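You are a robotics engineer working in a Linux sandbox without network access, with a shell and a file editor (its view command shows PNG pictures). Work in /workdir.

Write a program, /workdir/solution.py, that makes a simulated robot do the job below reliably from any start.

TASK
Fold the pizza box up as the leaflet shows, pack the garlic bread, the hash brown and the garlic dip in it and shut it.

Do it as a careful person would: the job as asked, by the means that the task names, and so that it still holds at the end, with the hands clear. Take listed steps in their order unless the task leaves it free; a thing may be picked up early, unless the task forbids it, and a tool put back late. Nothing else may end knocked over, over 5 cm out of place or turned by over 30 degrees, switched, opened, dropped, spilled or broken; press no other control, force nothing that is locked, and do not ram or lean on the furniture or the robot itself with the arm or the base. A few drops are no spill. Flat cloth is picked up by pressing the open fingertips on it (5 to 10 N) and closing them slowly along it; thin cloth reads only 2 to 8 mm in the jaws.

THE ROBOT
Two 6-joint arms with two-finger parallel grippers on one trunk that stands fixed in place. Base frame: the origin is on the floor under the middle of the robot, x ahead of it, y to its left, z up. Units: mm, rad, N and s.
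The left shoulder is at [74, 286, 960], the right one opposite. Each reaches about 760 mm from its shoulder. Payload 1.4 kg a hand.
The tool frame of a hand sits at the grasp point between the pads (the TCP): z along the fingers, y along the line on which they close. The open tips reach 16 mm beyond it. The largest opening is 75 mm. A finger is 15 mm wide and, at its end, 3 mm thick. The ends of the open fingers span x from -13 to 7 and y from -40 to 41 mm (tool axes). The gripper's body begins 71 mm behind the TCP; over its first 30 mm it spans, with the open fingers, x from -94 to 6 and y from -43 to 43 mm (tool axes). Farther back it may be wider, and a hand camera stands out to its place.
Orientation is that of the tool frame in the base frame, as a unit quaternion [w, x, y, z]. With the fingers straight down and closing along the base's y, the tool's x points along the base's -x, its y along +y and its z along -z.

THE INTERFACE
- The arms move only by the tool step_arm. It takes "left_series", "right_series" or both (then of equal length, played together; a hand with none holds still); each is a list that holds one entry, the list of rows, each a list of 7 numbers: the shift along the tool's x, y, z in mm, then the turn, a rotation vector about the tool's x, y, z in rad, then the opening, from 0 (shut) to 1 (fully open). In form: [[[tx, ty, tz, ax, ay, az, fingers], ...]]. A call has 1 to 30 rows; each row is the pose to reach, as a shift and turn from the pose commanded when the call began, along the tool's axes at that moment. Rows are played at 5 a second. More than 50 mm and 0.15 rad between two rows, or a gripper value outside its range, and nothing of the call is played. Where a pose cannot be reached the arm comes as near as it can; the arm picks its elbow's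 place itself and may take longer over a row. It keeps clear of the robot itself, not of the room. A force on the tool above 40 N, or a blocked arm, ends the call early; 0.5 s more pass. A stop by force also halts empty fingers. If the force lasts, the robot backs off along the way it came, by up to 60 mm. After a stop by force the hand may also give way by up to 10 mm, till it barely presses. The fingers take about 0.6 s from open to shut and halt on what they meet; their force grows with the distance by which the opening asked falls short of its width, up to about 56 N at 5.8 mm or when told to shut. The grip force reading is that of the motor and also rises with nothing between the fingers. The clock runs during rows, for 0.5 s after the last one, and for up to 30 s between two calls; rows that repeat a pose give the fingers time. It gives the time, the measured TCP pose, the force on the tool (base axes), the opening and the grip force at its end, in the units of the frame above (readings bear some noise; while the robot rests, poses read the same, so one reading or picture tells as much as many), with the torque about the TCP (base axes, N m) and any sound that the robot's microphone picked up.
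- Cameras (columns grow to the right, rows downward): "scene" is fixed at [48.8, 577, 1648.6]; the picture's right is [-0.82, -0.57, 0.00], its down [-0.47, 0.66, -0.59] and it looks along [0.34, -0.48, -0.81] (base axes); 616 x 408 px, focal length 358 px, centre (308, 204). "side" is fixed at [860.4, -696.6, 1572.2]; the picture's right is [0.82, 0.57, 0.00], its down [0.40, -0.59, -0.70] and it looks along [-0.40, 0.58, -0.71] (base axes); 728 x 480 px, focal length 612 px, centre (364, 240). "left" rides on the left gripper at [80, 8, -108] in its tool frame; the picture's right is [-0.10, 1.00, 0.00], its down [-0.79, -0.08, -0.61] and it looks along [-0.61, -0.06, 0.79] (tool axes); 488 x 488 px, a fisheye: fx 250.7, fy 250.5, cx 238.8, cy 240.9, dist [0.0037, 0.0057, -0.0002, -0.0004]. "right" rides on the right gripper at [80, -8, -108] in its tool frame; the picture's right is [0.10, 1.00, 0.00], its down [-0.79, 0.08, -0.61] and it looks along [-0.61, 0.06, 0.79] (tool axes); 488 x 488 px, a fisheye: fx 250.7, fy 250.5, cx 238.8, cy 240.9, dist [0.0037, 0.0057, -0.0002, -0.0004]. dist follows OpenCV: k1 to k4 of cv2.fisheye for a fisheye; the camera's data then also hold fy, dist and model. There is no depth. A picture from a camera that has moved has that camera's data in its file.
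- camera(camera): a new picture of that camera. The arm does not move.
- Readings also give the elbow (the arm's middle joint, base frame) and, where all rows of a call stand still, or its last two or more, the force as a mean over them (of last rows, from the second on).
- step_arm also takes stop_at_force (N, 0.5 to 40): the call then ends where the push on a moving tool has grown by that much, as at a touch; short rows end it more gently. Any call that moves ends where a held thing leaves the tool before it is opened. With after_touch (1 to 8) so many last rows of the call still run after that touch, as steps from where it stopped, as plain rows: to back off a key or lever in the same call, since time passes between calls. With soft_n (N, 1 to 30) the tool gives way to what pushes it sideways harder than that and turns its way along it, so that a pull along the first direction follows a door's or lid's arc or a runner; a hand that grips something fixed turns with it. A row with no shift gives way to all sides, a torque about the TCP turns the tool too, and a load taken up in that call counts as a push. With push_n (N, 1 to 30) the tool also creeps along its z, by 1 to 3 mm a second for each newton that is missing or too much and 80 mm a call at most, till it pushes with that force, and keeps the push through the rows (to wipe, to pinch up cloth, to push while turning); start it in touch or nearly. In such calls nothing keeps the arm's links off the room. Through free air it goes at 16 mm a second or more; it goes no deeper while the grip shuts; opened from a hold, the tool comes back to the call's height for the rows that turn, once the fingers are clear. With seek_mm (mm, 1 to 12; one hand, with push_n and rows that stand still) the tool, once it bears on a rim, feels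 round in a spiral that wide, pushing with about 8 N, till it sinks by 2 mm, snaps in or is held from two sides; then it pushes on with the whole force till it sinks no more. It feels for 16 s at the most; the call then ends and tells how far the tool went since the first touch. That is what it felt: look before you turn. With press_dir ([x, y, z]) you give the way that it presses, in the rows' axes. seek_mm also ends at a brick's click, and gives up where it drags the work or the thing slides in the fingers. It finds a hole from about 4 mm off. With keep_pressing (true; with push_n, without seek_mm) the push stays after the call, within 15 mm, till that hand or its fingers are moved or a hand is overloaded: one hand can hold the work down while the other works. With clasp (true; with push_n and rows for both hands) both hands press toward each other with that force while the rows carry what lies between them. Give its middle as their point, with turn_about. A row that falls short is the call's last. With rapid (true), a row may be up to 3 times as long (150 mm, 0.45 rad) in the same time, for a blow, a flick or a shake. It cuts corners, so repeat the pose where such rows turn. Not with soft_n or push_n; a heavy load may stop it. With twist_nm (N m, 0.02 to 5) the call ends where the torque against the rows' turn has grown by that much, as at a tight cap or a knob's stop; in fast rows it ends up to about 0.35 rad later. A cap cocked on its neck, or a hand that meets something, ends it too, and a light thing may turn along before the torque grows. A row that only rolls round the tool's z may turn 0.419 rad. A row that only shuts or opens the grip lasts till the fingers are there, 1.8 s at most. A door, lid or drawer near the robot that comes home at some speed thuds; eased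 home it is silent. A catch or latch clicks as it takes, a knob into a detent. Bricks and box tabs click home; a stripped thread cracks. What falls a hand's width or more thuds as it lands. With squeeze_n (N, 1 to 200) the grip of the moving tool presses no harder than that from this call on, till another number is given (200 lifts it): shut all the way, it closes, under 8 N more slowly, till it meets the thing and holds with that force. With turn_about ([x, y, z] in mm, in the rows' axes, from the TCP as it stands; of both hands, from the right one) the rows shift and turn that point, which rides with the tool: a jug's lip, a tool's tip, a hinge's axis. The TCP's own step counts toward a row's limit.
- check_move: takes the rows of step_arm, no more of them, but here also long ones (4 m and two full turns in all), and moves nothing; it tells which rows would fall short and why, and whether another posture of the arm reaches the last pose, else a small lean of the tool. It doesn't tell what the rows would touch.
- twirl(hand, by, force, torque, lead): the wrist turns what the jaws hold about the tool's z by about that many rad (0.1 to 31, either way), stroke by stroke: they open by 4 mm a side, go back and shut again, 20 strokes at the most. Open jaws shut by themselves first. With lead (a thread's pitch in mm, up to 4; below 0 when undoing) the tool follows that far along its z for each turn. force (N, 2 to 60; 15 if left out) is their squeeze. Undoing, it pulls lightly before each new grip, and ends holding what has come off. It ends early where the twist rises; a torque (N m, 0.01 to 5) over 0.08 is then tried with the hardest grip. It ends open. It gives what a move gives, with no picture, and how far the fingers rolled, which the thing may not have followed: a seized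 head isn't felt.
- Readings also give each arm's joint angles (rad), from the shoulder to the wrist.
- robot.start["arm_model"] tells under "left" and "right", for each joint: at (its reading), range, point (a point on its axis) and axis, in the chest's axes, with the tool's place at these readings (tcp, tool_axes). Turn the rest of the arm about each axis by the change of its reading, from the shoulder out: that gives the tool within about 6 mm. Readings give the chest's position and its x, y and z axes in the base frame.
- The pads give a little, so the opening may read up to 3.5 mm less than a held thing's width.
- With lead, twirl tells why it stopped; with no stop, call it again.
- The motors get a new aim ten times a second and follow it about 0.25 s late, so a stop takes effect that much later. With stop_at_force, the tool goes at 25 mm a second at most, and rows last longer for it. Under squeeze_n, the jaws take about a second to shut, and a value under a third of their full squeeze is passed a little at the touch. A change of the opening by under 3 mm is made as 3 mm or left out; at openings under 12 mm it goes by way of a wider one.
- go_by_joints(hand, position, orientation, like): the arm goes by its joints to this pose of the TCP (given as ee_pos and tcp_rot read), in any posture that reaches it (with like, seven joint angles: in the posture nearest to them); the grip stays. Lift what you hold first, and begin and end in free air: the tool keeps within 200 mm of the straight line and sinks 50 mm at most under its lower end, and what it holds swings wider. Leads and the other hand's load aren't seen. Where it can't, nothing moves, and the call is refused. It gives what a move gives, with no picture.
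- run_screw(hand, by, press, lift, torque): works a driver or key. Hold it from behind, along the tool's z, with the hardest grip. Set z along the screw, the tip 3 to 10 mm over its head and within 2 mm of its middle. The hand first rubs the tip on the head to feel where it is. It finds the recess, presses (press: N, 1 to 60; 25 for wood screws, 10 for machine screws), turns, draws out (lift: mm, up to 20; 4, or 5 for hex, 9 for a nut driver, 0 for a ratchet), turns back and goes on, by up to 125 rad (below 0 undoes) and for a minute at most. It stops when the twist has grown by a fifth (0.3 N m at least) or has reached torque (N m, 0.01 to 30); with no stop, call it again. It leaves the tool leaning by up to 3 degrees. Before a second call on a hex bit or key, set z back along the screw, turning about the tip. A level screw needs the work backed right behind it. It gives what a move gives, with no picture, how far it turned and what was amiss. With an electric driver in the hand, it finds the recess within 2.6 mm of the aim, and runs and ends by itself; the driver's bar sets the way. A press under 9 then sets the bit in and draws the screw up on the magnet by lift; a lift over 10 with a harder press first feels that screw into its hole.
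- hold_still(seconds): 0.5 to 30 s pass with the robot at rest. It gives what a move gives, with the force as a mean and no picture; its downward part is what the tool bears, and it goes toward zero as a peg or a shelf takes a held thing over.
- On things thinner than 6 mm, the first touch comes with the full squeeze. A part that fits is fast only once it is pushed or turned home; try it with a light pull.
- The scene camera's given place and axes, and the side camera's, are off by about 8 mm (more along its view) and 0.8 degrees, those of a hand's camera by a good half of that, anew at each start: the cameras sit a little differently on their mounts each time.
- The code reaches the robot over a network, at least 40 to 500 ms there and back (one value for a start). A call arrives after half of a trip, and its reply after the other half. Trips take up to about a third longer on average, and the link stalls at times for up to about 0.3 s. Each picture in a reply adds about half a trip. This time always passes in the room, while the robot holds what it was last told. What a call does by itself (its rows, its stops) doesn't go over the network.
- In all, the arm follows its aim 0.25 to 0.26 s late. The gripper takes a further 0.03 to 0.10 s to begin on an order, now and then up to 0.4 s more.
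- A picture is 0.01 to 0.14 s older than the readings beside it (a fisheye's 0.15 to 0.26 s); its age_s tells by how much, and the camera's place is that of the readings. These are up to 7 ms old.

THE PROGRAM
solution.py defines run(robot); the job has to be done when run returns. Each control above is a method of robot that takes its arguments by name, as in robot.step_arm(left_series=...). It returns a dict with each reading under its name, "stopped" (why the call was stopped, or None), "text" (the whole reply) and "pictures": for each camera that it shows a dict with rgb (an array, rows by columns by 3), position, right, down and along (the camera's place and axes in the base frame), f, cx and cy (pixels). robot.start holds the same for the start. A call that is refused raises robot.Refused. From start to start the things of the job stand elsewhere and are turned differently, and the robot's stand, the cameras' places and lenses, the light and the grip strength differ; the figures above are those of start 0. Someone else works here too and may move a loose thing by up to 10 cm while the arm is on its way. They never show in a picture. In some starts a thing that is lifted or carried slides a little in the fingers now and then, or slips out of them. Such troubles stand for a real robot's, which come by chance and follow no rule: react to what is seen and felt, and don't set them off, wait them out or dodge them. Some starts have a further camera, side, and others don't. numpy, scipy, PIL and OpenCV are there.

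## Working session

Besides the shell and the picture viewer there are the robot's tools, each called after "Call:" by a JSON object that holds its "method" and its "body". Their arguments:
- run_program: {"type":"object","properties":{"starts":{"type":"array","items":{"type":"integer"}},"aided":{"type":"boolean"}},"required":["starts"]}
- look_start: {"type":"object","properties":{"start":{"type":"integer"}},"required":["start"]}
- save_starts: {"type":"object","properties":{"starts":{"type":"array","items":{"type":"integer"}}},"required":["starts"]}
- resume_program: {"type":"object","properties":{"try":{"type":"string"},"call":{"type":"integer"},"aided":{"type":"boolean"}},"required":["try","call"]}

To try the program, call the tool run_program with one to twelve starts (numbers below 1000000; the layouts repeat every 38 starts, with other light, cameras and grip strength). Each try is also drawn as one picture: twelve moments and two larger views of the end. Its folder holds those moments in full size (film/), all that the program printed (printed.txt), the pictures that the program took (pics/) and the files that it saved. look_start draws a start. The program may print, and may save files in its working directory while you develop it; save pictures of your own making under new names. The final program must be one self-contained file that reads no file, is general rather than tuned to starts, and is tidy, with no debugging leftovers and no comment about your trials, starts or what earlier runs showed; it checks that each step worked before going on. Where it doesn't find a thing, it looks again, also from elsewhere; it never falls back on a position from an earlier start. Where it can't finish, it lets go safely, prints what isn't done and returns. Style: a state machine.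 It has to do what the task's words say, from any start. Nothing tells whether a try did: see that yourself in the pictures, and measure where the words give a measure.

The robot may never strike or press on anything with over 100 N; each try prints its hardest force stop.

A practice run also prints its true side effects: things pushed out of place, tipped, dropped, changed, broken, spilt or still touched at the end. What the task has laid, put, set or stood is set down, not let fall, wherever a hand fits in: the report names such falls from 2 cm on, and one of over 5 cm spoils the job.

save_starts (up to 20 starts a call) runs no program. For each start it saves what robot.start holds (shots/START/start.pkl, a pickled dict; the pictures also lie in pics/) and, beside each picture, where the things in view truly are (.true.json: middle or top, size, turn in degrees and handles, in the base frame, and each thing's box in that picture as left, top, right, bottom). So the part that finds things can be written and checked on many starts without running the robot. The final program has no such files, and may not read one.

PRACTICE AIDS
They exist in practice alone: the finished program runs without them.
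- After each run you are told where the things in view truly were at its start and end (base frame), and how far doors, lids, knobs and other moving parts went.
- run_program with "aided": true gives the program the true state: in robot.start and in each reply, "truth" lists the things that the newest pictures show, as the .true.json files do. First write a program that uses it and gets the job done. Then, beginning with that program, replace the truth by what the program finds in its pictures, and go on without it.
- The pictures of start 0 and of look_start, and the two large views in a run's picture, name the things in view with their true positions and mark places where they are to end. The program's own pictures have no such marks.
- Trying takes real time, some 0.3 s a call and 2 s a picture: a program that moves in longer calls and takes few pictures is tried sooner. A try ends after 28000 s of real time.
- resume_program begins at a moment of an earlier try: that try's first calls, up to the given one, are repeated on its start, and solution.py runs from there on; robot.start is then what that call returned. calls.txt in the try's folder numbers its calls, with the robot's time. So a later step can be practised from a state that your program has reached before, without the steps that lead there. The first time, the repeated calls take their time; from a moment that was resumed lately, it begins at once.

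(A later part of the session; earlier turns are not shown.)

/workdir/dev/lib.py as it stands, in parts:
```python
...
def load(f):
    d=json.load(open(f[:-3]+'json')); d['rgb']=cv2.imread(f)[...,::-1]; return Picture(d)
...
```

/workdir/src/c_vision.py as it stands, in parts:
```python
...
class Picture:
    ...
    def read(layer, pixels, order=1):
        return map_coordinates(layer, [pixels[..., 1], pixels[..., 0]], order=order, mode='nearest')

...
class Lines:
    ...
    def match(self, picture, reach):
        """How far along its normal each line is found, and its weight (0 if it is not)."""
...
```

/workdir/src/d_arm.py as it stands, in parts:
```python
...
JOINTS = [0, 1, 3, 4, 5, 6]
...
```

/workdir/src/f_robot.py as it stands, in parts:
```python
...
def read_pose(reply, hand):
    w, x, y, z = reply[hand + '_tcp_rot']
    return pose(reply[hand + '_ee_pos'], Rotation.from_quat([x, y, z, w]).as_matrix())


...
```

```bash
cd /workdir && sed -n '/== lift the near/,$p' runs/062_start35/log.txt | cut -c1-190
```

```text
== lift the near ear #1 @30 t=54
   plan LiftEar 1 at [420. 330.   0.   0.] m10 
   plan Drag (0, 0, 3.0) 0 0 0  m10 
   look @33 left ok 0.73 140 [-2.7 -4.5 -0.2] 
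   look @35 left ok 0.77 152 [-2.5 -2.7 -0.2] 
   plan LiftEar 1  m10 
   look @37 left ok 0.79 123 [-1.9 -5.6 -0. ] 
   width ear 64.7 [-0.2 -0.5 20.3]  box 421 331 -1 0
   look @41 left ok 0.81 123 [-2.  -7.2 -0.4] fe- 16/7
   -> fe-=7 box 423 336 -1 0
== start the near side #1 @41 t=84
   plan StartSide -1 64 (-60, 0) at [380. 330.   0.   0.] m10 
   plan Drag (0, 0, 3.0) 0 0 0  m10 
   look @43 left ok 0.81 147 [-2.7 -5.1 -0.4] fe- 16/7
   look @45 left ok 0.76 144 [-2.2 -5.1 -0. ] fe- 16/7
   plan StartSide 1 64 (-60, 0)  m7 
   look @47 left ok 0.65 68 [-0.3 -5.8  0.1] fe- 16/7
   width side- 41.4 [ 0.5 -0.9 -0.3] fe-=7 box 382 335 -1 0
   width side- 41.2 [2.9 1.1 9.7] s-=62 fe-=4 box 333 340 -1 0
   look @52 left ok 0.56 40 [-0.5 -5.1 -0.5] fe- 16/7
   -> s-=34 fe-=7 box 382 337 0 0
== lift the far ear #1 @52 t=114
   plan LiftEar 1  m10 
   look @54 left ok 0.73 75 [-2.  -5.2  0. ] fe- 16/7
   width ear 67.2 [ 0.9  0.9 17.9] s-=34 fe-=7 box 382 336 0 0
   look @58 left ok 0.75 73 [-1.8 -5.9 -0.4] fe- 16/7
   -> s-=34 fe-=7 fe+=18 box 381 341 1 0
== start the far side #1 @58 t=133
   plan StartSide 1 64 (10, 0)  m10 
   look @60 left ok 0.64 68 [-0.3 -6.3 -1. ] fe- 16/7
   width side+ 41.4 [ 0.5  0.8 -0.1] s-=34 fe-=7 fe+=18 box 383 341 1 0
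   width side+ 41.4 [-2.  -0.3  8.5] s-=33 s+=64 fe-=7 fe+=14 box 392 344 0 0
   look @65 left ok 0.72 56 [-2.4 -7.2  0.2] fe- 16/7
   -> s-=33 s+=35 fe-=7 fe+=15 box 345 343 -2 0
== fold the far side #1 @65 t=153
   plan FoldSide 1 36 153 (80, 30)  m9 
   look @67 left ok 0.69 127 [-2.3 -7.7 -0.1] fe- 16/7
   width side+ 2.2 [-1.5 -0.3  0.2] s-=33 s+=66 fe-=7 fe+=15 box 343 343 -2 3
   width side+ 2.2 [-2.1 -0.9  4.8] s-=33 s+=151 fe-=7 fe+=-42 be+=-43 box 415 368 -1 0
   look @74 left ok 0.70 110 [-0.9 -7.8 -0.2] fe- 16/7
   -> s-=33 s+=90 fe-=7 fe+=-20 be+=-22 box 423 343 -2 0
== fold the near side #1 @74 t=191
   plan FoldSide 1 40 136 (-55, 0)  m10 
   look @76 left ok 0.53 71 wide [-2.5 -6.5 -0.2] fe- 16/7
   width side- 2.2 [ 0.1  0.3 -0.2] s-=70 s+=90 fe-=7 fe+=-20 be+=-22 box 427 341 -2 2
   width side- 2.2 [ 1.5 -0.5  2.7] s-=134 s+=90 fe+=-20 be+=-22 box 380 340 -3 0
   look @83 left ok 0.67 101 [-1.7 -7.5 -0.1] 
   -> s-=79 s+=90 fe-=5 fe+=-20 be+=-22 box 395 298 -6 0
== fold the far front ear #1 @83 t=223
   plan FoldEar 1 150  m10 
   look @85 left ok 0.72 134 [-1.4 -6.7  0.1] 
   width front ear+ 2.2 [ 1.  -1.2 -0.1] s-=78 s+=90 fe-=6 fe+=8 be+=-22 box 396 296 -6 0
   width front ear+ 2.2 [-0.3 -1.2  7.7] s-=78 s+=86 fe-=6 fe+=142 be+=-22 box 399 307 -11 0
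   look @90 left ok 0.67 112 [-3.5 -8.3 -0.1] 
   -> s-=78 s+=89 fe-=6 fe+=83 be+=-22 box 399 307 -11 0
== fold the near front ear #1 @90 t=252
   plan FoldEar 1 150  m10 
   look @92 left ok 0.67 77 [-1.9 -7.3 -0.1] 
   width front ear- 2.0 [-0.5 -0.6  0.2] s-=84 s+=88 fe-=8 fe+=83 be+=-22 box 401 308 -11 0
   width front ear- 2.2 [-0.2 -0.8  6.2] s-=90 s+=88 fe-=150 fe+=83 be+=-22 box 401 305 -11 0
   look @97 left ok 0.67 155 [-1.8 -7.8  0.2] fe- 3/88
   -> s-=79 s+=88 fe-=88 fe+=83 be+=-22 box 400 307 -11 0
== fold the near front ear #2 @97 t=280
   plan FoldEar 1 150  m10 
   look @99 left ok 0.63 72 [-1.9 -7.4  0.1] fe- 3/88
   width front ear- 0.0 [-0.9  0.5  0.5] s-=79 s+=88 fe-=88 fe+=83 be+=-22 box 400 307 -11 0
   FAIL the left hand does not hold the front ear- (opening 0 mm) | s-=79 s+=88 fe-=88 fe+=83 be+=-22 box 400 307 -11 0
   look @103 left ok 0.70 168 [-1.9 -6.3  0.4] 
   -> s-=79 s+=88 fe-=88 fe+=83 be+=-22 box 400 307 -11 0
== fold the far back ear #1 @103 t=294
   plan FoldEar -1 140  m10 
   look @105 left ok 0.76 135 [-2.8 -6.2  0.3] 
   width back ear+ 2.2 [1.1 0.  0. ] s-=78 s+=89 fe-=88 fe+=83 be+=6 box 403 303 -9 0
   width back ear+ 2.5 [1.1 1.6 7. ] s-=78 s+=89 fe-=88 fe+=83 be+=137 box 404 304 -9 0
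   look @110 left ok 0.67 133 [-3.9 -5.6  0.3] 
   -> s-=78 s+=89 fe-=88 fe+=83 be+=80 box 404 304 -9 0
== fold the near back ear #1 @110 t=320
   plan FoldEar -1 140  m10 
   look @112 left ok 0.72 113 [-3.6 -5.1  0.3] 
   width back ear- 2.2 [-0.2 -1.2  0.6] s-=83 s+=89 fe-=88 fe+=83 be-=7 be+=80 box 405 303 -9 0
   width back ear- 2.5 [0.4 2.2 8.5] s-=90 s+=89 fe-=88 fe+=83 be-=138 be+=80 box 404 306 -10 0
   look @117 left ok 0.70 204 [-2.3 -5.3  0.2] be- 1/80
   -> s-=79 s+=89 fe-=88 fe+=83 be-=80 be+=80 box 403 304 -10 0
== fold the near back ear #2 @117 t=343
   plan FoldEar -1 140  m10 
   look @119 left ok 0.58 94 [-3.4 -5.1 -0.2] be- 1/80
   width back ear- 0.0 [-0.3  0.5 -0.6] s-=79 s+=89 fe-=88 fe+=83 be-=80 be+=80 box 403 304 -10 0
   FAIL the left hand does not hold the back ear- (opening 0 mm) | s-=79 s+=89 fe-=88 fe+=83 be-=80 be+=80 box 403 304 -10 0
   look @123 left ok 0.73 199 [-2.4 -6.2  0.1] 
   -> s-=79 s+=89 fe-=88 fe+=83 be-=80 be+=80 box 403 304 -10 0
== raise the front wall #1 @123 t=358
   plan RaiseFront 1 1 -45 at [385. 245. -16.   0.] m5 16s
   plan Drag (0, 0, 3.0) 0 0 0  m8 
   look @125 left ok 0.69 155 [-3.1 -5.5  0.1] 
   look @127 left ok 0.70 161 [-2.8 -7.3  0.3] 
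   plan RaiseFront 1 1 -45  m5 
   look @130 left ok 0.60 109 [-3.  -6.4 -0. ] 
   width side wall 2.2 [ 1.8 -0.8 -0.2] s-=84 s+=89 fe-=88 fe+=83 be-=80 be+=79 box 385 253 -16 0
   look @133 right ok 0.53 105 wide [-3.4 -5.8 -0.2] 
   width front 2.5 [-0.3  0.2 -0.1] s-=79 s+=89 fe-=88 fe+=83 be-=80 be+=79 front=13 top=3 back=3 box 393 253 -16 17
   width front 2.5 [-0.1 -1.3  4.4] s-=79 s+=87 fe-=88 fe+=88 be-=80 be+=79 front=79 top=4 box 391 261 -15 0
   look @141 right ok 0.57 157 [-4.8 -5.6 -0. ] 
   -> s-=79 s+=87 fe-=88 fe+=84 be-=80 be+=79 front=42 box 390 258 -16 0
== crease the rim #1 @141 t=421
   plan CreaseRim 1 -45 (-25, -65, -6) at [365. 245.   8.   0.] m10 
   plan Drag (0, 0, 3.0) 0 0 0  m10 
   look @144 left ok 0.68 145 [-3.8 -7.1 -0.2] 
   look @146 left ok 0.66 139 [-3.6 -8.8  0.7] 
   plan CreaseRim 1 -45 (-25, -65, -6) at [365. 245.   8.   0.] m10 
   plan Drag (0, 0, 3.0) 0 0 0  m10 
   look @148 left ok 0.70 150 [-2.5 -8.   0.4] 
   look @150 left ok 0.68 152 [-2.3 -7.6  1. ] 
   plan CreaseRim 1 -45 (-25, -65, -6)  m6 
   look @153 right ok 0.53 140 wide [-3.1 -4.   0.6] 
   width top 2.5 [-0.8  0.   0.8] s-=79 s+=87 fe-=88 fe+=84 be-=80 be+=79 front=39 box 364 252 0 0
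   width top 2.8 [1.  1.5 7. ] s-=79 s+=87 fe-=88 fe+=83 be-=80 be+=79 front=13 top=84 inner=9 box 347 206 -7 0
   look @158 right ok 0.66 165 [-1.2 -5.8 -0.5] top 52/47
   -> s-=79 s+=87 fe-=88 fe+=83 be-=80 be+=79 front=25 top=47 box 337 191 -5 0
== roll the front wall over #1 @158 t=475
   plan RollFront -1 -1 55  m2 4s
   look @161 left ok 0.74 110 [-1.6 -8.2 -0.2] top 52/47
   width side wall 2.2 [-0.3  0.6  0.8] s-=84 s+=87 fe-=88 fe+=83 be-=80 be+=79 front=26 top=46 box 339 190 -6 0
   look @165 right ok 0.65 103 [-2.2 -4.5  0.7] 
   width rolled front wall 8.7 [ 3.4 -0.3  8. ] s-=91 s+=90 fe-=90 fe+=90 be-=80 be+=79 front=90 top=70 inner=110 box 339 189 -6 0
   FAIL the tabs have not clicked | s-=91 s+=90 fe-=89 fe+=87 be-=80 be+=79 front=51 top=54 inner=61 box 340 190 -5 0
   look @175 left ok 0.62 103 [-2.9 -8.5  0.2] top 69/53 inner 39/60
   -> s-=82 s+=90 fe-=89 fe+=87 be-=80 be+=79 front=51 top=53 inner=60 box 340 190 -5 0
== roll the front wall over #2 @175 t=523
   plan RollFront -1 -1 55 at [362. 215. -14.   0.] m10 
   plan Drag (0, 0, 3.0) 0 0 0  m10 
   look @177 left ok 0.67 132 [-2.5 -8.1  0.1] top 69/53 inner 40/60
   look @179 left ok 0.66 133 [-2.9 -6.   0.2] top 69/53 inner 40/59
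   plan RollFront -1 -1 55  m10 
   look @182 left ok 0.67 96 [-4.  -7.2 -0.1] top 69/53 inner 40/59
   width side wall 2.2 [-0.7  0.   1. ] s-=84 s+=90 fe-=89 fe+=87 be-=80 be+=79 front=51 top=53 inner=59 box 364 220 -13 0
   look @186 right ok 0.47 99 wide [-3.3 -4.8 -0. ] top 69/53 inner 41/59
   width rolled front wall 42.0 [1.9 1.9 2.1] s-=92 s+=91 fe-=99 fe+=89 be-=80 be+=79 front=73 top=9 inner=111 box 364 220 -13 0
   FAIL the right hand does not hold the rolled front wall (opening 42 mm) | s-=92 s+=91 fe-=99 fe+=89 be-=80 be+=79 front=73 top=9 inner=111 box 364 220 -13 0
   look @194 left ok 0.70 113 [-2.  -6.6  0.1] fe+ 92/87 front 40/51 top 73/24 inner 47/63
   -> s-=79 s+=90 fe-=89 fe+=87 be-=80 be+=79 front=51 top=24 inner=63 box 364 220 -13 0
== roll the front wall over #3 @194 t=576
   plan RollFront -1 -1 55  m10 
   look @197 left ok 0.73 99 [-1.4 -7.2 -0.2] fe+ 92/87 front 40/51 top 73/24 inner 47/63
   width side wall 2.2 [ 0.4 -0.3  0.6] s-=84 s+=90 fe-=89 fe+=87 be-=80 be+=79 front=51 top=24 inner=63 box 363 220 -13 0
   look @201 right ok 0.45 76 wide [-2.1 -3.4  0.7] fe+ 92/87 front 41/51 top 73/24 inner 47/63
   width rolled front wall 8.4 [1.4 0.3 0.2] s-=91 s+=92 fe-=90 fe+=90 be-=80 be+=79 front=90 top=68 inner=112 box 365 217 -14 0
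   FAIL the tabs have not clicked | s-=90 s+=91 fe-=89 fe+=89 be-=80 be+=79 front=69 top=38 inner=68 back=2 box 368 215 -14 2
   look @211 left ok 0.69 123 [-2.5 -6.2  0.7] front 42/52 top 71/33 inner 35/64
   -> s-=79 s+=90 fe-=89 fe+=88 be-=80 be+=79 front=52 top=33 inner=64 box 368 215 -14 0
== roll the front wall over #4 @211 t=623
   plan RollFront -1 -1 55  m10 
   look @214 left ok 0.72 98 [-2.4 -6.2  0.5] front 42/52 top 71/33 inner 35/64
   width side wall 2.2 [0.8 0.8 0. ] s-=84 s+=90 fe-=89 fe+=88 be-=80 be+=79 front=51 top=33 inner=64 box 369 214 -14 0
   look @218 right ok 0.48 87 wide [-2.5 -2.2  0.3] front 46/51 top 71/33 inner 35/64
   width rolled front wall 8.4 [-0.5 -1.8  0.1] s-=91 s+=92 fe-=90 fe+=90 be-=80 be+=79 front=90 top=60 inner=119 box 368 212 -14 0
   FAIL the tabs have not clicked | s-=91 s+=91 fe-=89 fe+=88 be-=80 be+=79 front=57 top=34 inner=74 box 369 212 -14 1
   look @228 left ok 0.71 124 [-2.1 -5.5  0.3] front 43/52 top 71/33 inner 38/70
   -> s-=79 s+=90 fe-=89 fe+=88 be-=80 be+=79 front=52 top=33 inner=70 box 369 212 -14 0
== roll the front wall over #5 @228 t=670
END t=676 s-=79 s+=90 fe-=89 fe+=88 be-=80 be+=79 front=52 top=33 inner=70 box 369 212 -14 0 [ 167.8 -383.8   20. ] [ 152.9 -294.8   19. ] [ 110.7 -220.8   24. ]
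```

```bash
cd /workdir && cat > dev/lg <<'E'
#!/bin/bash
# dev/lg run [from [to]] : log without plain looks
f=$(ls -d /workdir/runs/$1*/ | head -1)log.txt
sed -n "/== ${2:-survey}/,${3:+/== $3/}${3:-\$}p" $f 2>/dev/null >/tmp/lg || true
python3 - "$f" "${2:-survey}" "${3:-zzz}" <<'P'
import sys,re
on=False;last=''
for l in open(sys.argv[1]):
    if l.startswith('== '+sys.argv[2]): on=True
    if l.startswith('== '+sys.argv[3]) and on: break
    if not on: continue
    m=re.match(r'   look @\d+ \w+ ok [\d.]+ \d+ \[.*\] ?(.*)$',l)
    if m and (not m.group(1).strip() or m.group(1)==last): continue
    if m: last=m.group(1)
    if 'plan Drag' in l and 'NONE' not in l: continue
    print(l.rstrip()[:200])
P
E
chmod +x dev/lg; dev/lg 062_start3/ | grep -v "^   width" 
```

```text
Traceback (most recent call last):
  File "<stdin>", line 3, in <module>
FileNotFoundError: [Errno 2] No such file or directory: '/workdir/runs/062_start3/film/log.txt'
```

```bash
cd /workdir && dev/lg 062_start0 "fold the far front" | head -30; dev/lg 062_start8 "fold the far side" | head -24
```

```text
== fold the far front ear #1 @84 t=217
   plan FoldEar 1 150  m10
   width front ear+ 2.0 [ 1.4  0.3 -0.3] s-=78 s+=90 fe-=7 fe+=7 be+=-21 box 382 302 -7 0
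   width front ear+ 2.2 [-1.7 -0.2  7. ] s-=78 s+=87 fe-=7 fe+=145 be+=-21 box 380 305 -9 0
   -> s-=78 s+=89 fe-=7 fe+=86 be+=-21 box 380 306 -8 0
== fold the near front ear #1 @91 t=246
   plan FoldEar 1 150  m10
   width front ear- 2.0 [-0.2 -0.2 -0.7] s-=84 s+=89 fe-=8 fe+=86 be+=-21 box 380 306 -9 0
   width front ear- 2.0 [-0.2  0.7  6.5] s-=89 s+=89 fe-=149 fe+=86 be+=-21 box 380 304 -8 0
   look @98 left ok 0.72 166 [  8.5 -11.8  -0.4] fe- 4/88
   -> s-=79 s+=89 fe-=88 fe+=86 be+=-21 box 379 304 -9 0
== fold the near front ear #2 @98 t=272
   plan FoldEar 1 150  m10
   look @100 left ok 0.59 65 [  8.6 -11.3  -0.6] fe- 3/88
   width front ear- 0.0 [ 0.3 -0.3  0. ] s-=79 s+=89 fe-=88 fe+=86 be+=-21 box 379 304 -9 0
   FAIL the left hand does not hold the front ear- (opening 0 mm) | s-=79 s+=89 fe-=88 fe+=86 be+=-21 box 379 304 -9 0
   look @104 left ok 0.67 159 [  8.5 -10.2  -0.2] fe- -1/88
   -> s-=79 s+=89 fe-=88 fe+=86 be+=-21 box 379 304 -9 0
== fold the near front ear #3 @104 t=286
   plan FoldEar 1 150  m10
   width front ear- 0.0 [ 0.8 -0.1 -1.4] s-=79 s+=89 fe-=88 fe+=86 be+=-21 box 379 304 -9 0
   FAIL the left hand does not hold the front ear- (opening 0 mm) | s-=79 s+=89 fe-=88 fe+=86 be+=-21 box 379 304 -9 0
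   look @110 left ok 0.67 157 [  8.5 -10.2  -0.2] fe- 50/88
   -> s-=79 s+=89 fe-=88 fe+=86 be+=-21 box 379 304 -9 0
== fold the near front ear #4 @110 t=300
   plan FoldEar 1 150  m10
   width front ear- 0.0 [-0.2  0.6  1.3] s-=79 s+=89 fe-=88 fe+=86 be+=-21 box 379 304 -9 0
   FAIL the left hand does not hold the front ear- (opening 0 mm) | s-=79 s+=89 fe-=88 fe+=86 be+=-21 box 379 304 -9 0
   look @116 left ok 0.71 165 [  8.7 -10.9  -0.3] fe- 51/88
   -> s-=79 s+=89 fe-=88 fe+=86 be+=-21 box 379 304 -9 0
== fold the far side #1 @79 t=174
   plan FoldSide 1 40 153 (80, 30)  m8
   width side+ 2.1 [-0.2 -0.7 -0.3] s-=27 s+=71 fe-=15 fe+=16 box 328 340 -2 2
   width side+ 2.1 [-2.3 -0.1  4.8] s-=27 s+=151 fe-=15 fe+=-42 be+=-42 box 398 368 -1 0
   -> s-=27 s+=90 fe-=15 fe+=-19 be+=-21 box 405 343 -2 0
== fold the near side #1 @88 t=210
   plan FoldSide 1 44 136 (-55, 0)  m9
   width side- 2.0 [-1.2  1.5  1. ] s-=68 s+=90 fe-=15 fe+=-19 be+=-21 box 411 342 -1 0
   FAIL the left arm stopped: stopped in row 10 (left hand): the force on the tool passed its limit at 41 N (the readings are from after the stop); the commanded pose is now the measured one | s-=116 
   -> s-=61 s+=90 fe-=11 fe+=-19 be+=-21 box 412 348 2 0
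== fold the near side #2 @97 t=234
   plan FoldSide 1 32 136 (-85, 0)  m10
   width side- 2.2 [-1.2  0.8  1.5] s-=79 s+=90 fe-=11 fe+=-19 be+=-21 box 413 348 2 0
   FAIL the left arm stopped: stopped in row 8 (left hand): the force on the tool passed its limit at 44 N (the readings are from after the stop); the commanded pose is now the measured one | s-=112 s
   -> s-=61 s+=89 fe-=11 fe+=-19 be+=-21 box 409 357 5 0
== fold the near side #3 @106 t=256
   plan FoldSide 1 32 136 (-85, 0)  m10
   width side- 2.2 [-1.2 -0.4  0.6] s-=78 s+=89 fe-=11 fe+=-19 be+=-21 box 413 357 5 0
   FAIL the left arm stopped: stopped in row 8 (left hand): the force on the tool passed its limit at 54 N (the readings are from after the stop); the commanded pose is now the measured one | s-=110 s
   -> s-=61 s+=89 fe-=11 fe+=-19 be+=-21 box 413 361 6 0
== fold the near side #4 @115 t=280
   plan FoldSide 1 32 136 (-85, 0)  m10
   width side- 2.0 [-0.6  1.2  1.7] s-=80 s+=89 fe-=11 fe+=-19 be+=-21 box 412 361 6 0
   FAIL the left arm stopped: stopped in row 7 (left hand): the force on the tool passed its limit at 51 N (the readings are from after the stop); the commanded pose is now the measured one | s-=111 s
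```

```bash
cd /workdir && cat > dev/lg <<'E'
#!/usr/bin/env python3
# dev/lg run_start [from [to]] : log without plain looks;  run_start like 062_3
import sys,re
r,s=sys.argv[1].split('_'); a=sys.argv[2] if len(sys.argv)>2 else 'survey'; b=sys.argv[3] if len(sys.argv)>3 else 'zzz'
import glob
f=(glob.glob(f'/workdir/runs/{r}_start{s}/log.txt') or glob.glob(f'/workdir/runs/{r}_start{s}_*/log.txt') or glob.glob(f'/workdir/runs/{r}*/log.txt'))[0]
on=a=='-';last=''
for l in open(f):
    if l.startswith('== '+a): on=True
    if l.startswith('== '+b) and on: break
    if not on: continue
    m=re.match(r'   look @\d+ \w+ ok [\d.]+ \d+ \[.*\] ?(.*)$',l)
    if m and (not m.group(1).strip() or m.group(1)==last): continue
    if m: last=m.group(1)
    if 'plan Drag' in l and 'NONE' not in l: continue
    l=l.replace('(the readings are from after the stop); the commanded pose is now the measured one','').replace('the force on the tool passed its limit','force')
    print(l.rstrip()[:200])
E
dev/lg 062_3 | grep -v "^   width [fbse][ria][ocdr]"
```

```text
== survey #1 @0 t=0
   ->  box 490 150 30 0
   room 313.0 [720. 236.   8.] [ 628.  -238.4 -205.5] [ 2.3 -5.7] [ 1.7 -5.7] [ 2. -5.]
== lift the near ear #1 @30 t=57
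   plan LiftEar -1  m10
   -> fe-=18 box 486 157 28 0
== start the near side #1 @37 t=81
   plan StartSide -1 64 (-60, 0) at [420. 420. -24.   0.] m10
   plan StartSide -1 64 (-60, 0)  m7
   SOUND @45 the left forearm leant on something, up to 4 N
   -> s-=37 fe-=15 box 410 423 -20 0
== lift the far ear #1 @48 t=119
   plan LiftEar 1 at [385. 330.   0.   0.] m10
   plan LiftEar 1  m10
   -> s-=37 fe-=15 fe+=18 box 371 339 -1 0
== start the far side #1 @58 t=149
   plan StartSide 1 64 (10, 0)  m10
   -> s-=36 s+=34 fe-=15 fe+=15 box 358 340 -3 0
== fold the far side #1 @65 t=170
   plan FoldSide 1 44 153 (80, 30)  m9
   -> s-=36 s+=90 fe-=15 fe+=-20 be+=-22 box 431 340 -2 0
== fold the near side #1 @74 t=209
   plan FoldSide 1 32 136 (-85, 0)  m10
   -> s-=78 s+=90 fe-=8 fe+=-20 be+=-22 box 403 293 -6 0
== fold the far front ear #1 @83 t=241
   plan FoldEar 1 150  m10
   -> s-=78 s+=90 fe-=8 fe+=87 be+=-22 box 401 294 -8 0
== fold the near front ear #1 @90 t=272
   plan FoldEar 1 150 at [430. 255.  -4.   0.] m10
   plan FoldEar 1 150  m9
   -> s-=79 s+=90 fe-=88 fe+=87 be+=-22 box 417 261 -4 0
== fold the far back ear #1 @101 t=309
   plan FoldEar -1 140  m10
   -> s-=78 s+=90 fe-=88 fe+=87 be+=80 box 420 257 -2 0
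== fold the near back ear #1 @108 t=333
   plan FoldEar -1 140  m10
   -> s-=79 s+=90 fe-=88 fe+=87 be-=80 be+=80 box 420 258 -3 0
== raise the front wall #1 @115 t=357
   plan RaiseFront 1 1 -65 at [385. 245.  -8.   0.] m10
   plan RaiseFront 1 1 -65  m10
   -> s-=79 s+=90 fe-=88 fe+=87 be-=80 be+=80 front=43 box 374 258 -7 0
== crease the rim #1 @133 t=407
   plan CreaseRim 1 -45 (-25, -65, -6)  m9
   width top 2.4 [ 0.  -0.5  0.2] s-=79 s+=90 fe-=88 fe+=87 be-=80 be+=80 front=40 box 374 258 -7 0
   width top 2.8 [0.6 0.6 6.7] s-=79 s+=90 fe-=88 fe+=87 be-=80 be+=80 front=16 top=82 inner=9 box 359 213 -13 2
   look @141 right ok 0.65 169 [ 9.2 -4.3 -0.6] top 52/46
   -> s-=79 s+=90 fe-=87 fe+=86 be-=80 be+=79 front=28 top=46 box 350 196 -13 0
== roll the front wall over #1 @141 t=434
   plan RollFront -1 -1 55 at [422. 185. -14.   0.] m10
   plan RollFront -1 -1 55  m10
   width rolled front wall 8.4 [2.  1.1 4.1] s-=90 s+=90 fe-=90 fe+=90 be-=80 be+=79 front=90 top=69 inner=111 box 411 187 -12 0
   FAIL the tabs have not clicked | s-=90 s+=90 fe-=90 fe+=90 be-=80 be+=79 front=90 top=78 inner=100 box 411 187 -12 0
   look @163 left ok 0.58 77 [ 9.2 -4.5 -1. ] fe- 84/90 top 90/78
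   -> s-=90 s+=90 fe-=90 fe+=90 be-=80 be+=79 front=90 top=78 inner=100 box 411 187 -12 0
== raise the back wall #1 @163 t=495
   plan RaiseBack 88 50 25 (30, -215, 15)  m10
   width floor 8.4 [ 0.2  0.8 -0.1] s-=90 s+=90 fe-=90 fe+=90 be-=80 be+=79 front=90 top=79 inner=101 box 411 186 -13 0
   SOUND @167 heard: click, click
   width floor 8.4 [1.3 1.  2.9] s-=89 s+=88 fe-=90 fe+=90 be-=89 be+=89 front=90 top=70 inner=110 back=80 lid=7 box 442 79 1 87
   look @170 left ok 0.45 49 wide [ 6.4 -9.2 -0.8] front 88/82 top 87/56 inner 97/67 back 20/27
   -> s-=87 s+=88 fe-=89 fe+=89 be-=80 be+=81 front=82 top=56 inner=67 back=27 lid=5 box 400 177 -18 11
== take the box up #1 @170 t=519
   plan TakeBox  m10
   SOUND @171 heard: thud
   look @172 left NO 0.05 5 wide [-70.6 -95.2 251.2] front 88/82 top 87/56 inner 97/67 back 20/27
   look @173 scene NO 0.03 4 wide [-70.6 -95.2 251.2] front 88/82 top 87/56 inner 97/67 back 20/27
   FAIL the box is not seen where it was | s-=87 s+=88 fe-=89 fe+=89 be-=80 be+=81 front=82 top=56 inner=67 back=27 lid=5 box 477 263 -270 0
   look @176 left NO 0.03 6 wide [-70.6 -95.2 251.2] front 88/82 top 87/56 inner 97/67 back 20/27
   look @178 left NO 0.00 0 wide [-70.6 -95.2 251.2] front 88/82 top 87/56 inner 97/67 back 20/27
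   look @180 left NO 0.00 0 wide [-70.6 -95.2 251.2] front 88/82 top 87/56 inner 97/67 back 20/27
   look @182 left NO 0.01 1 wide [-70.6 -95.2 251.2] front 88/82 top 87/56 inner 97/67 back 20/27
   look @186 left NO 0.05 11 wide [ 135.4 -101.2  199.9] front 88/82 top 87/56 inner 97/67 back 20/27
   look @188 left NO 0.07 12 wide [ 135.4 -101.2  199.9] front 88/82 top 87/56 inner 97/67 back 20/27
   look @190 left NO 0.04 8 wide [ 135.4 -101.2  199.9] front 88/82 top 87/56 inner 97/67 back 20/27
   look @192 left NO 0.07 15 wide [ 135.4 -101.2  199.9] front 88/82 top 87/56 inner 97/67 back 20/27
END t=593 s-=87 s+=88 fe-=89 fe+=89 be-=80 be+=81 front=82 top=56 inner=67 back=27 lid=5 box 477 263 -270 0 [-538. -226.   20.] [-486. -152.   19.] [-464.  -69.   24.]
```

```bash
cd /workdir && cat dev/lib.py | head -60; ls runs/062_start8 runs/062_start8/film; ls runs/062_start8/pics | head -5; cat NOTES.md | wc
```

```text
import glob,json,pickle,sys,time
for f in sorted(glob.glob('/workdir/src/*.py')): exec(compile(open(f).read(),f,'exec'))
np.set_printoptions(suppress=True,precision=1,linewidth=200)
def load(f):
    d=json.load(open(f[:-3]+'json')); d['rgb']=cv2.imread(f)[...,::-1]; return Picture(d)
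def overlay(pic,eye,folds,s=2,gain=1.0,extra=None):
    I=cv2.resize((255*(pic.rgb[...,::-1]/255)**(1/gain)).astype(np.uint8),None,fx=s,fy=s,interpolation=cv2.INTER_CUBIC)
    L=Lines(pic,eye,folds)
    for p,k in zip(L.pixels,L.kinds): cv2.circle(I,tuple(int(v) for v in ((p+.5)*s-.5)*8),8,[(0,0,255),(0,255,0),(255,0,0)][k],-1,cv2.LINE_AA,3)
    for c in cv2.findContours(cv2.resize(pic.usable,None,fx=s,fy=s),cv2.RETR_LIST,cv2.CHAIN_APPROX_NONE)[0]: cv2.polylines(I,[c],True,(0,255,255),1)
    return I
def grid(ims,cols):
    w=max(i.shape[1] for i in ims);h=max(i.shape[0] for i in ims); M=np.zeros((h*((len(ims)+cols-1)//cols),w*cols,3),np.uint8)
    for k,i in enumerate(ims): M[(k//cols)*h:(k//cols)*h+i.shape[0],(k%cols)*w:(k%cols)*w+i.shape[1]]=i
    return M
def topview(pic,eye,u0,v0,w,h,s,z=3):
    u,v=np.meshgrid(np.arange(int(w*s))/s+u0,np.arange(int(h*s))/s+v0)
    q=pic.project(apply(inverse(eye),np.stack([u,v,0*u+z],-1))).astype(np.float32)
    return cv2.remap(pic.rgb[...,::-1].copy(),q[...,0],q[...,1],cv2.INTER_CUBIC),pic.sees(q)
exec(open('/workdir/dev/rig.py').read())
def true_box(truth):
    """box pose averaged over the flat panels' centres"""
    t={x['name']:x for x in truth}; b=t['pizza box']
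    return pose([*b['centre'][:2],740],turn(Z,b['yaw']))
runs/062_start8:
calls.txt
film
film.png
log.pkl
log.txt
pics
printed.txt
solution.py

runs/062_start8/film:
00_0s.png
01_14s.png
02_32s.png
03_53s.png
04_82s.png
05_114s.png
06_128s.png
07_159s.png
08_194s.png
09_230s.png
10_280s.png
11_308s.png
000_left.json
000_left.png
000_right.json
000_right.png
000_scene.json
     41    1375    8102
```

```bash
cd /workdir && ls runs | tail -40 | tr '\n' ' '; grep -l -i click runs/*/printed.txt runs/*/log.txt 2>/dev/null | tr '\n' ' '; grep -n "def hook" -A32 old/x_new.py | head -80
```

```text
035_start35 036_start35 037_start35 038_start35 039_start17 039_start35 040_start35 041_start17 041_start35 042_start17 042_start35 043_start17 043_start35 044_start17 044_start35 045_start17 045_start35 046_start35 047_start35 048_start35 049_start35 050_start35 051_start35 052_start35 053_start35 054_start35 055_start35 056_start35 057_start35 058_start35 059_start35 060_start35 061_start0 061_start3 061_start35 061_start8 062_start0 062_start3 062_start35 062_start8 runs/056_start35/printed.txt runs/062_start3/printed.txt runs/062_start35/printed.txt runs/062_start3/log.txt runs/062_start35/log.txt 
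```

```bash
cd /workdir && cut -c1-170 runs/056_start35/printed.txt | head -70; ls old old/dev_v1; grep -c . old/x_new.py; grep -il "hook" old/dev_v1/* old/*.py
```

```text
 0 90.0 70.3 109.8 w8.4 g43 [-0.3 -2.4  6.2] z15.4
SOUND heard: click, click
 slid 89.9 80.4 100.0 w9.2 g9 [ 1.  -3.1 12.5] z14.5
 open 89.5 80.2 98.8 w24.1 g0 [ 2.2  0.8 -0.4] z66.4
 p3 89.5 81.5 97.6 w75.0 g0 [0.5 2.6 5.7] z55.3
 p12 89.4 85.5 93.6 w75.0 g0 [-0.6  0.1 14.6] z54.1
 p22 89.9 93.2 85.9 w75.0 g0 [ 1.   1.3 25.5] z53.8
 -> 89.4 93.3 85.9 w75.0 g0 [-0.3 -0.1 -0.7] z88.3
old:
dev_v1
lib.py
mk
rig.py
src_v1
x_common.py
x_new.py

old/dev_v1:
e1.py
e10.py
e11.py
e12.py
e13.py
e14.py
e15.py
e16.py
e17.py
e18.py
e19.py
e2.py
e20.py
e21.py
e22.py
e23.py
e24.py
e25.py
e26.py
e27.py
e28.py
e29.py
e3.py
e30.py
e31.py
e32.py
e33.py
e34.py
e35.py
e36.py
e4.py
e5.py
e6.py
e7.py
e8.py
e9.py
fake.py
fake2.py
rig.py
t1.py
t2.py
t3.py
t4.py
t5.py
t6.py
x_common.py
x_new.py
338
old/dev_v1/e23.py
old/dev_v1/e24.py
old/dev_v1/e25.py
old/dev_v1/e27.py
old/dev_v1/e28.py
old/dev_v1/e29.py
old/dev_v1/x_new.py
old/x_new.py
```

```bash
cd /workdir && grep -n -i "hook" old/x_new.py | head; awk '/def hook|class Hook|def roll|class Roll/{p=1} p{print; n++} n>75{exit}' old/x_new.py | cut -c1-230; for r in 049 050 051 052 053 054 055; do echo == $r; grep -c . runs/${r}_start35/printed.txt; done
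```

```text
160:def do_hook(b,spy,h='right',low=14,top=96,u=-45,goal=(362,185,-14)):
162:    s,(f,)=best(b,h,[(1,),(-1,)],lambda f:[(backed(tool(B,f0,0,f),60),30),(tool(G,low,60,f),3),(tool(G,low,top,f),3),(backed(tool(G,26,54,f),60),30)],['front','top','inner','front ear+','front ear-']); print('hook',f,'%.0f'%s,end='')
def roller(B,flip,u,lean,front,top,inner,along,w,force,**k):
    """the upper fingertip on the outside of the inner wall, `along` mm from its crease"""
    P=B@panel_poses({'front':front,'top':top,'inner':inner})['inner']; R=tool_axes(B[:3,:3]@[0,sind(lean),-cosd(lean)],flip*B[:3,0]); tip=TIP+np.sign(R[:,1]@B[:3,1])*Y*finger_offset(w)
    return Stop(at_tip(apply(P,[u,INNER_V-along,0]),R,tip),w,push=force*P[:3,2],tip=tip,**k)
def do_roll(b,spy,h='right',u=-15):
    P=hold_side(b,spy); spy.mark('held'); B=b.belief.box(); F=spy.folds(); f0=F['front']; t0=F['top']+F['inner']; say=lambda n:print(' '+n,spy.show('front','top','inner','side+','front ear+'),'w%.1f'%b.width(h),b.load(h)[:3])
    first=lambda f:roller(b.belief.box(),f,u,50,f0,t0,0,28,58,0).tool
    s,(f,)=best(b,h,[(1,),(-1,)],lambda f:[(backed(first(f),40),58),(first(f),58),(roller(B,f,u,0,90,90,90,33,10,0).tool,10),(raised(roller(B,f,u,0,90,90,90,33,10,0).tool,50),40)],['front','top','inner','front ear+','front ear-'])
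    travel(b,h,backed(first(f),40),58); sync(b,spy,h); B=b.belief.box(); R=lambda *a,**k:roller(B,f,u,*a,**k)
    b.trace(h,[Stop(first(f),pace=25)]+[R(50-10*k,f0+(90-f0)*k,t0+(88-t0)*k**2,0,28+5*k,58-5*k,1+3*k) for k in np.linspace(0,1,9)[1:]]+[R(40,90,88,0,33,53,4)],gripping=False,squeeze_n=200); b.picture(h); say('up')
    b.trace(h,[R(l,90,90,a,33,w,p) for l,a,w,p in((34,8,48,8),(28,17,44,11),(22,27,39,11),(16,37,35,10),(10,47,30,9),(5,57,25,8),(0,65,20,7),(0,65,20,7))],gripping=False); b.picture(h); say('down')
    T=R(0,90,90,90,33,9.4,0).tool
    b.trace(h,[Stop(T,14,push=-3*Z),Stop(T,0,push=-3*Z,rows=5)],gripping=False); b.picture(h); say('shut'); spy.mark('shut')
    b.trace(h,[Stop(T,24,rows=2)],gripping=False); say('open')
    W=pose(25*B[:3,1])@T; b.trace(h,[Stop(W,OPEN,rows=2),Stop(raised(W,55))],gripping=False); b.trace('left',[Stop(P,rows=2),Stop(P,36),Stop(backed(P,70))]); sync(b,spy,h); say('->')
def ear(b,spy,name,peak=150,h='left',press=8):
    sg=SIGNS[name[-1]]; way=-1 if 'front' in name else 1; side='side'+name[-1]; now=spy.folds()[name]; s0=spy.folds()[side]
    s0=np.clip(s0,84,92)
    def tool(a,f,B,s=88): return pinch_tool(B,{side:s,name:a},name,(sg*128,way*(EAR_V+45)),(-sg,0),f)
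    true=now; now=max(now,8)
    def entry(f,B): return at_tip(apply(tool(true,f,B,spy.folds()[side]),TIP),tool(now,f,B,s0)[:3,:3])
    C=cloud(b,[name,side]); B=b.belief.box()
    def score(c): return rate(b,h,[backed(entry(c[0],B),60),entry(c[0],B)]+[tool(a,c[0],B) for a in np.linspace(now,c[1],6)],[40,40]+[5]*6,C)
    for top in (peak,peak-6,peak-12,132,120,100):
        c=max([(f,top) for f in(1,-1)],key=score)
        if score(c)>3: break
    print(name,c,'%.0f'%score(c),end=''); f=c[0]
    travel(b,h,backed(entry(f,B),60),40); sync(b,spy); B=b.belief.box(); mid=apply(B,[sg*SIDE_U,-way*10,0])
    def pressed(a,**k): T=tool(a,f,B); return Stop(T,push=-press*Z,tip=apply(inverse(T),mid),**k)
    b.trace(h,[Stop(entry(f,B),pace=25),Stop(entry(f,B)),Stop(tool(now,f,B,s0),rows=2),Stop(tool(now,f,B,s0),0),pressed(now,rows=2)],squeeze_n=200); pass
    st=[pressed(a) for a in np.linspace(now,top,1+math.ceil((top-now)/7.8))[1:]]
    b.trace(h,st+st[-1:]); wait(b,8 if 'front' in name else 4); print(' bent %.0f'%spy.folds()[name],end='')
    rest=KEEPS_HELD*top
    b.trace(h,[pressed(a) for a in np.linspace(top,rest,1+math.ceil((top-rest)/7.8))[1:]]+[Stop(tool(rest,f,B,s0)),Stop(tool(rest,f,B,s0),35),Stop(backed(tool(rest,f,B,s0),60))])
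    sync(b,spy); print(' ->',spy.show(name,side))
import itertools
def front_grip(u,lean,flip,depth=28): return at_tip([u,-103.2,51-depth],tool_axes([sind(lean),0,-cosd(lean)],flip*X))
def tipped(B,a): return B@about([0,BACK_V,1.5],turn(X,-a))
FRONT_PARTS=['front','top','inner','front ear+','front ear-']
def do_tip(b,spy,h='left'):
    B=b.belief.box(); x=B[0,3]
    path=lambda G,K,top,n=9:[tipped(blend(B,G,k),top*k)@K for k in np.linspace(0,1,n)]
    for top in (92,88,84,80,72):
        s,(u,lean,y,w)=best(b,h,list(itertools.product((0,50),(0,12,25),(-30,20),(0,8,15))),lambda u,lean,y,w:[(t,10) for t in [backed(B@front_grip(u,lean,-1),60)]+path(level(x+30,y,w),front_grip(u,lean,-1),top,5)],list(PANELS))
        if s>10: break
    print('tip',top,u,lean,y,w,'%.0f'%s,end=''); K=front_grip(u,lean,-1); G=level(x+30,y,w)
    travel(b,h,backed(B@K,60),36); sync(b,spy,h); B=b.belief.box()
    b.trace(h,[Stop(B@K,pace=25),Stop(B@K),Stop(B@K,0)],squeeze_n=200); print(' w%.1f'%b.width(h),end='')
    st=[Stop(t) for t in path(G,K,top,15)[1:]]
    b.trace(h,st+st[-1:]*2); wait(b,5); print(' bent',spy.show('back','lid','top'),b.load(h)); b.picture('scene')
    b.trace(h,st[-2::-1]+[Stop(B@K,rows=2),Stop(B@K,36),Stop(backed(B@K,60))]); sync(b,spy,h); print(' ->',spy.show())
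def wing_tool(B,name,back,a,lam,v,flip,r=27):
    sg=SIGNS[name[-1]]; return pinch_tool(B,{'back':back,'lid':LID[0],name:a},name,(sg*(WING_U+r),v),(-sg*sind(lam),-cosd(lam)),flip)
def flap_tool(B,back,a,lam,u,flip,r=27): return pinch_tool(B,{'back':back,'flap':a},'flap',(u,FLAP_V+r),(cosd(lam),-sind(lam)),flip)
def swung(A,C,x_mid,tilt=20,last=20,n=16,first=0):
    """box poses on a turn from A to C, each (x, y, yaw), nearest to the robot half way"""
    A,C=np.array(A,float),np.array(C,float); P=[A+(C-A)*k for k in np.linspace(0,1,n)]
    return [placed(p[0]+(min(x_mid,p[0])-p[0])*max(0,-sind(p[2])),p[1],p[2],min(tilt,first+7*k,last+7*(n-1-k))) for k,p in enumerate(P)]
def do_spin(b,spy,goal,x_mid=330,h='left'):
    B=b.belief.box(); A=b.belief.part('box').copy(); F=spy.folds(); K=lambda v,f:side_tool(np.eye(4),'side-',90,v,f,14)
    s,(v,f)=best(b,h,list(itertools.product((-40,-20,0,20),(1,-1))),lambda v,f:[(backed(B@K(v,f),60),36)]+[(G@K(v,f),3) for G in swung(A,goal,x_mid)],list(PANELS)); print('spin',v,f,'%.0f'%s,end=''); K=K(v,f)
    travel(b,h,backed(B@K,60),36); sync(b,spy,h); B=b.belief.box(); A=b.belief.part('box').copy()
    b.trace(h,[Stop(B@K,pace=25),Stop(B@K),Stop(B@K,0)],squeeze_n=200); print(' w%.1f'%b.width(h),end='')
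    b.trace(h,[Stop(G@K) for G in swung(A,goal,x_mid)[1:]]+[Stop(placed(*goal,20)@K,push=-1*Z,rows=3)]); b.belief.reset('box',goal,np.diag([25,25,4.])); b.belief.tilt=20; b.grip=K; print(' ->',spy.show('back','side-'),b.load(h))
LID=[0]
def do_wing(b,spy,name,top=157,h='right'):
    B=b.belief.box(); F=spy.folds(); LID[0]=F['lid']; b0=F['back']; f=-SIGNS[name[-1]]
    def tools(B,lam,a0,b1,n=8): return [wing_tool(B,name,b0+(b1-b0)*min(1,1.5*k),a0+(top-a0)*k,lam,331,f) for k in np.linspace(0,1,n)]
    s,(lam,a0,b1)=best(b,h,list(itertools.product((10,),(0,),(b0,b0+8))),lambda lam,a0,b1:[(t,5) for t in [backed(tools(B,lam,a0,b1)[0],45)]+tools(B,lam,a0,b1)],['lid','flap','wing+','wing-','back']); print(name,lam,a0,'%.0f %.0f'
    E=lambda:at_tip(apply(wing_tool(b.belief.box(),name,b0,F[name],lam,331,f),TIP),tools(b.belief.box(),lam,a0,b1)[0][:3,:3])
    travel(b,h,backed(E(),75),50); sync(b,spy,h); F=spy.folds(); b1+=F['back']-b0; b0=F['back']; LID[0]=F['lid']; B=b.belief.box(); T=tools(B,lam,a0,b1,22)
    b.trace(h,[Stop(E(),pace=25),Stop(E()),Stop(T[0],20),Stop(T[0],0,rows=2)],squeeze_n=200); print(' w%.1f'%b.width(h),spy.show(name,'back','flap'),end='')
    b.trace(h,[Stop(t) for t in T[1:]+T[-1:]*2]); wait(b,10); print(' bent',spy.show(name,'back','lid','flap','side-'),'w%.1f'%b.width(h),b.load(h)); b.picture('scene'); b.picture(h)
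    T=[wing_tool(B,name,b1+(b0-b1)*k,top+(.6*top-top)*k,lam,331,f) for k in np.linspace(0,1,9)[1:]]
    b.trace(h,[Stop(t) for t in T+T[-1:]]+[Stop(T[-1],24),Stop(backed(T[-1],80))]); sync(b,spy,h); print(' ->',spy.show(name,'back','lid','flap','side-'))
FOOD={'garlic bread':(104,49,21),'hash brown':(76,48,18),'garlic dip':(53,53,28)}
== 049
16
== 050
16
== 051
5
== 052
10
== 053
8
== 054
7
== 055
6
```

```bash
cd /workdir && sed -n 160,170p old/x_new.py | cut -c1-260; grep -h -A3 "^hook" runs/04[0-9]_start*/printed.txt runs/05[0-9]_start*/printed.txt | cut -c1-200 | head -40; cat old/dev_v1/e34.py | cut -c1-220 | tail -15
```

```text
def do_hook(b,spy,h='right',low=14,top=96,u=-45,goal=(362,185,-14)):
    B=b.belief.box(); F=spy.folds(); f0=F['front']; G=level(*goal); tool=lambda B,fr,a,f:inner_tool(B,fr,a,f,u)
    s,(f,)=best(b,h,[(1,),(-1,)],lambda f:[(backed(tool(B,f0,0,f),60),30),(tool(G,low,60,f),3),(tool(G,low,top,f),3),(backed(tool(G,26,54,f),60),30)],['front','top','inner','front ear+','front ear-']); print('hook',f,'%.0f'%s,end='')
    travel(b,h,backed(tool(B,f0,0,f),62),30); sync(b,spy,h); B=b.belief.box(); T=tool(B,f0,0,f)
    b.trace(h,[Stop(T,pace=25),Stop(T,rows=2),Stop(T,0,rows=2)],squeeze_n=25); print(' w%.1f'%b.width(h),spy.show('front','top','inner'))
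    st=[Stop(tool(blend(B,G,k),f0+(low-f0)*min(1,1.3*k),top*k,f),push=-2*Z) for k in np.linspace(0,1,14)[1:]]
    b.trace(h,st+st[-1:]*2); wait(b,5); print(' bent',spy.show('front','top','inner'),'w%.1f'%b.width(h),b.load(h))
    rest=.55*top; st=[Stop(tool(G,np.interp(a,[rest,top],[(f0+low)/2,low]),a,f)) for a in np.linspace(top,rest,7)[1:]]; T=st[-1].tool
    b.trace(h,st+[Stop(T,30),Stop(backed(T,65))]); b.belief.reset('box',goal,np.diag([100,100,4.])); sync(b,spy,h); print(' ->',spy.show('front','top','inner'))
def do_pin(b,spy,h,spot,press=22,lean=25):
    B=b.belief.box(); opts=[(tool_axes(turn(B[:3,0],-lean)@-Z,turn(Z,a)@B[:3,1]),) for a in(0,180,90,-90)]
hook 1 8 w2.2 front=35 top=17 inner=24 box 387 258 -7 
 bent side-=71 side+=76 front ear-=82 front ear+=82 back ear-=74 back ear+=74 front=18 top=14 inner=122 wing+=1 box 388 254 -6  [-1.3  0.6  3.3  0.1  0.   0.1]
 -> side-=71 side+=76 front ear-=76 front ear+=69 back ear-=74 back ear+=74 front=31 top=6 inner=68 wing+=1 box 388 252 -7 
== hook @124 t=315
--
hook 1 9 w2.5 front=38 top=16 inner=21 box 389 260 -7 
 bent side-=79 side+=89 front ear-=87 front ear+=86 back ear-=80 back ear+=80 front=20 top=13 inner=121 wing+=1 box 387 260 -7  [-1.3  0.3  2.9  0.1  0.   0.1]
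 -> side-=79 side+=89 front ear-=87 front ear+=86 back ear-=80 back ear+=80 front=33 top=5 inner=68 wing+=1 box 389 256 -8 
== hook @120 t=335
--
hook 1 13 w2.5 front=39 top=15 inner=21 box 392 264 -7 
 bent front=21 top=45 inner=74 box 390 265 -7  w2.5 [-0.1 -0.8  3.9  0.1  0.1 -0. ]
 -> side-=79 side+=89 front ear-=87 front ear+=87 back ear-=80 back ear+=80 front=33 top=24 inner=42 wing+=1 box 390 264 -7 
== hook @121 t=340
--
hook 1 13 w12.9 front=51 top=5 inner=6 box 393 287 -7 1 w2.5 front=53 top=12 inner=13 box 392 281 -7 
 bent front=18 top=9 inner=112 box 391 268 -7  w2.5 [-0.9  0.4  3.2  0.1  0.   0. ]
 -> side-=79 side+=89 front ear-=87 front ear+=87 back ear-=80 back ear+=79 front=30 top=1 inner=65 wing+=1 box 392 266 -7 
== hook @123 t=343
--
hook 1 4 w2.8 front=41 top=1 inner=1 box 389 255 -8 
 bent front=10 top=92 inner=5 box 367 194 -15  w2.5 [ 1.4  1.3  4.7  0.2  0.1 -0.1]
 -> front=22 top=53 inner=1 box 361 188 -14 
== hook @122 t=343
def experiment(b,spy):
    do_spin(b,spy,(400,215,-213)); spy.mark('spin')
    do_wing(b,spy,'wing-'); spy.mark('wing-')
    do_wing(b,spy,'wing+'); spy.mark('wing+')
```

```bash
cd /workdir && cat > /tmp/a.py <<'P'
exec(open('dev/lib.py').read())
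D=pickle.load(open('runs/062_start8/log.pkl','rb'))
print(np.array(D['model']['left']['range'])[JOINTS].round(2).tolist())
for e in D['log']:
    if e['name']=='step_arm' and e['reply']['stopped']:
        r=e['reply']; print(e['n'],np.round(r['left_ee_pos']),r['left_force'],r['left_moment'],np.array(r['left_joint angles'])[JOINTS].round(2).tolist(),read_pose(r,'left')[:3,2].round(2).tolist(),read_pose(r,'left')[:3,0].round(2).tolist())
for s in (35,0,3):
  D=pickle.load(open(f'runs/062_start{s}/log.pkl','rb'))
  for e in D['log']:
    if e['name']=='hold_still' and e['state']=='fold the near side':
        r=e['reply']; print(s,e['n'],np.round(r['left_ee_pos']),r['left_force'],r['left_moment'],np.array(r['left_joint angles'])[JOINTS].round(2).tolist(),read_pose(r,'left')[:3,2].round(2).tolist(),read_pose(r,'left')[:3,0].round(2).tolist())
P
python3 /tmp/a.py; ls runs/062_start8/pics | sed -n '150,160p' | tr '\n' ' '; ls runs/062_start8/pics | wc -l; grep -n "" runs/062_start8/calls.txt | sed -n 90,97p | cut -c1-150
```

```text
[[-2.58, 3.02], [-1.54, 2.06], [0.03, 3.05], [-1.54, 1.54], [0.03, 3.11], [-2.06, 2.06]]
94 [310. 278. 795.] [1.0, -0.6, 1.7] [0.38, -0.1, -0.12] [0.22, 0.68, 1.84, 1.15, 1.52, -1.42] [-0.51, 0.06, -0.86] [0.07, 1.0, 0.03]
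103 [307. 274. 793.] [0.3, 0.8, 2.6] [-0.07, -0.07, 0.09] [0.22, 0.62, 1.92, 1.06, 1.49, -1.37] [-0.45, 0.02, -0.89] [0.01, 1.0, 0.02]
112 [317. 277. 794.] [0.7, -1.0, 4.6] [-0.01, -0.22, 0.03] [0.2, 0.63, 1.89, 1.06, 1.48, -1.36] [-0.43, -0.01, -0.9] [-0.04, 1.0, 0.01]
121 [315. 282. 797.] [1.8, -0.7, 6.5] [-0.07, -0.21, -0.04] [0.18, 0.62, 1.88, 1.08, 1.48, -1.35] [-0.44, -0.01, -0.9] [-0.06, 1.0, 0.02]
35 81 [303. 271. 769.] [1.5, -0.5, 2.7] [0.06, -0.1, -0.03] [0.21, 0.92, 1.65, 1.32, 1.44, -1.49] [-0.69, 0.01, -0.72] [0.06, 1.0, -0.05]
0 82 [295. 280. 782.] [0.6, 0.3, 2.3] [0.06, -0.17, -0.06] [0.2, 0.95, 1.62, 1.42, 1.48, -1.48] [-0.74, 0.05, -0.67] [0.07, 1.0, 0.0]
3 81 [285. 272. 783.] [0.5, -0.1, 2.8] [0.07, -0.15, -0.04] [0.22, 0.92, 1.67, 1.38, 1.45, -1.41] [-0.74, 0.05, -0.67] [0.03, 1.0, 0.03]
102
90:90 217.7 s camera
91:91 223.1 s step_arm
92:92 224.7 s step_arm
93:93 225.9 s step_arm
94:94 228.3 s step_arm
95:95 230.3 s step_arm
96:96 233.9 s step_arm
97:97 233.9 s camera
```

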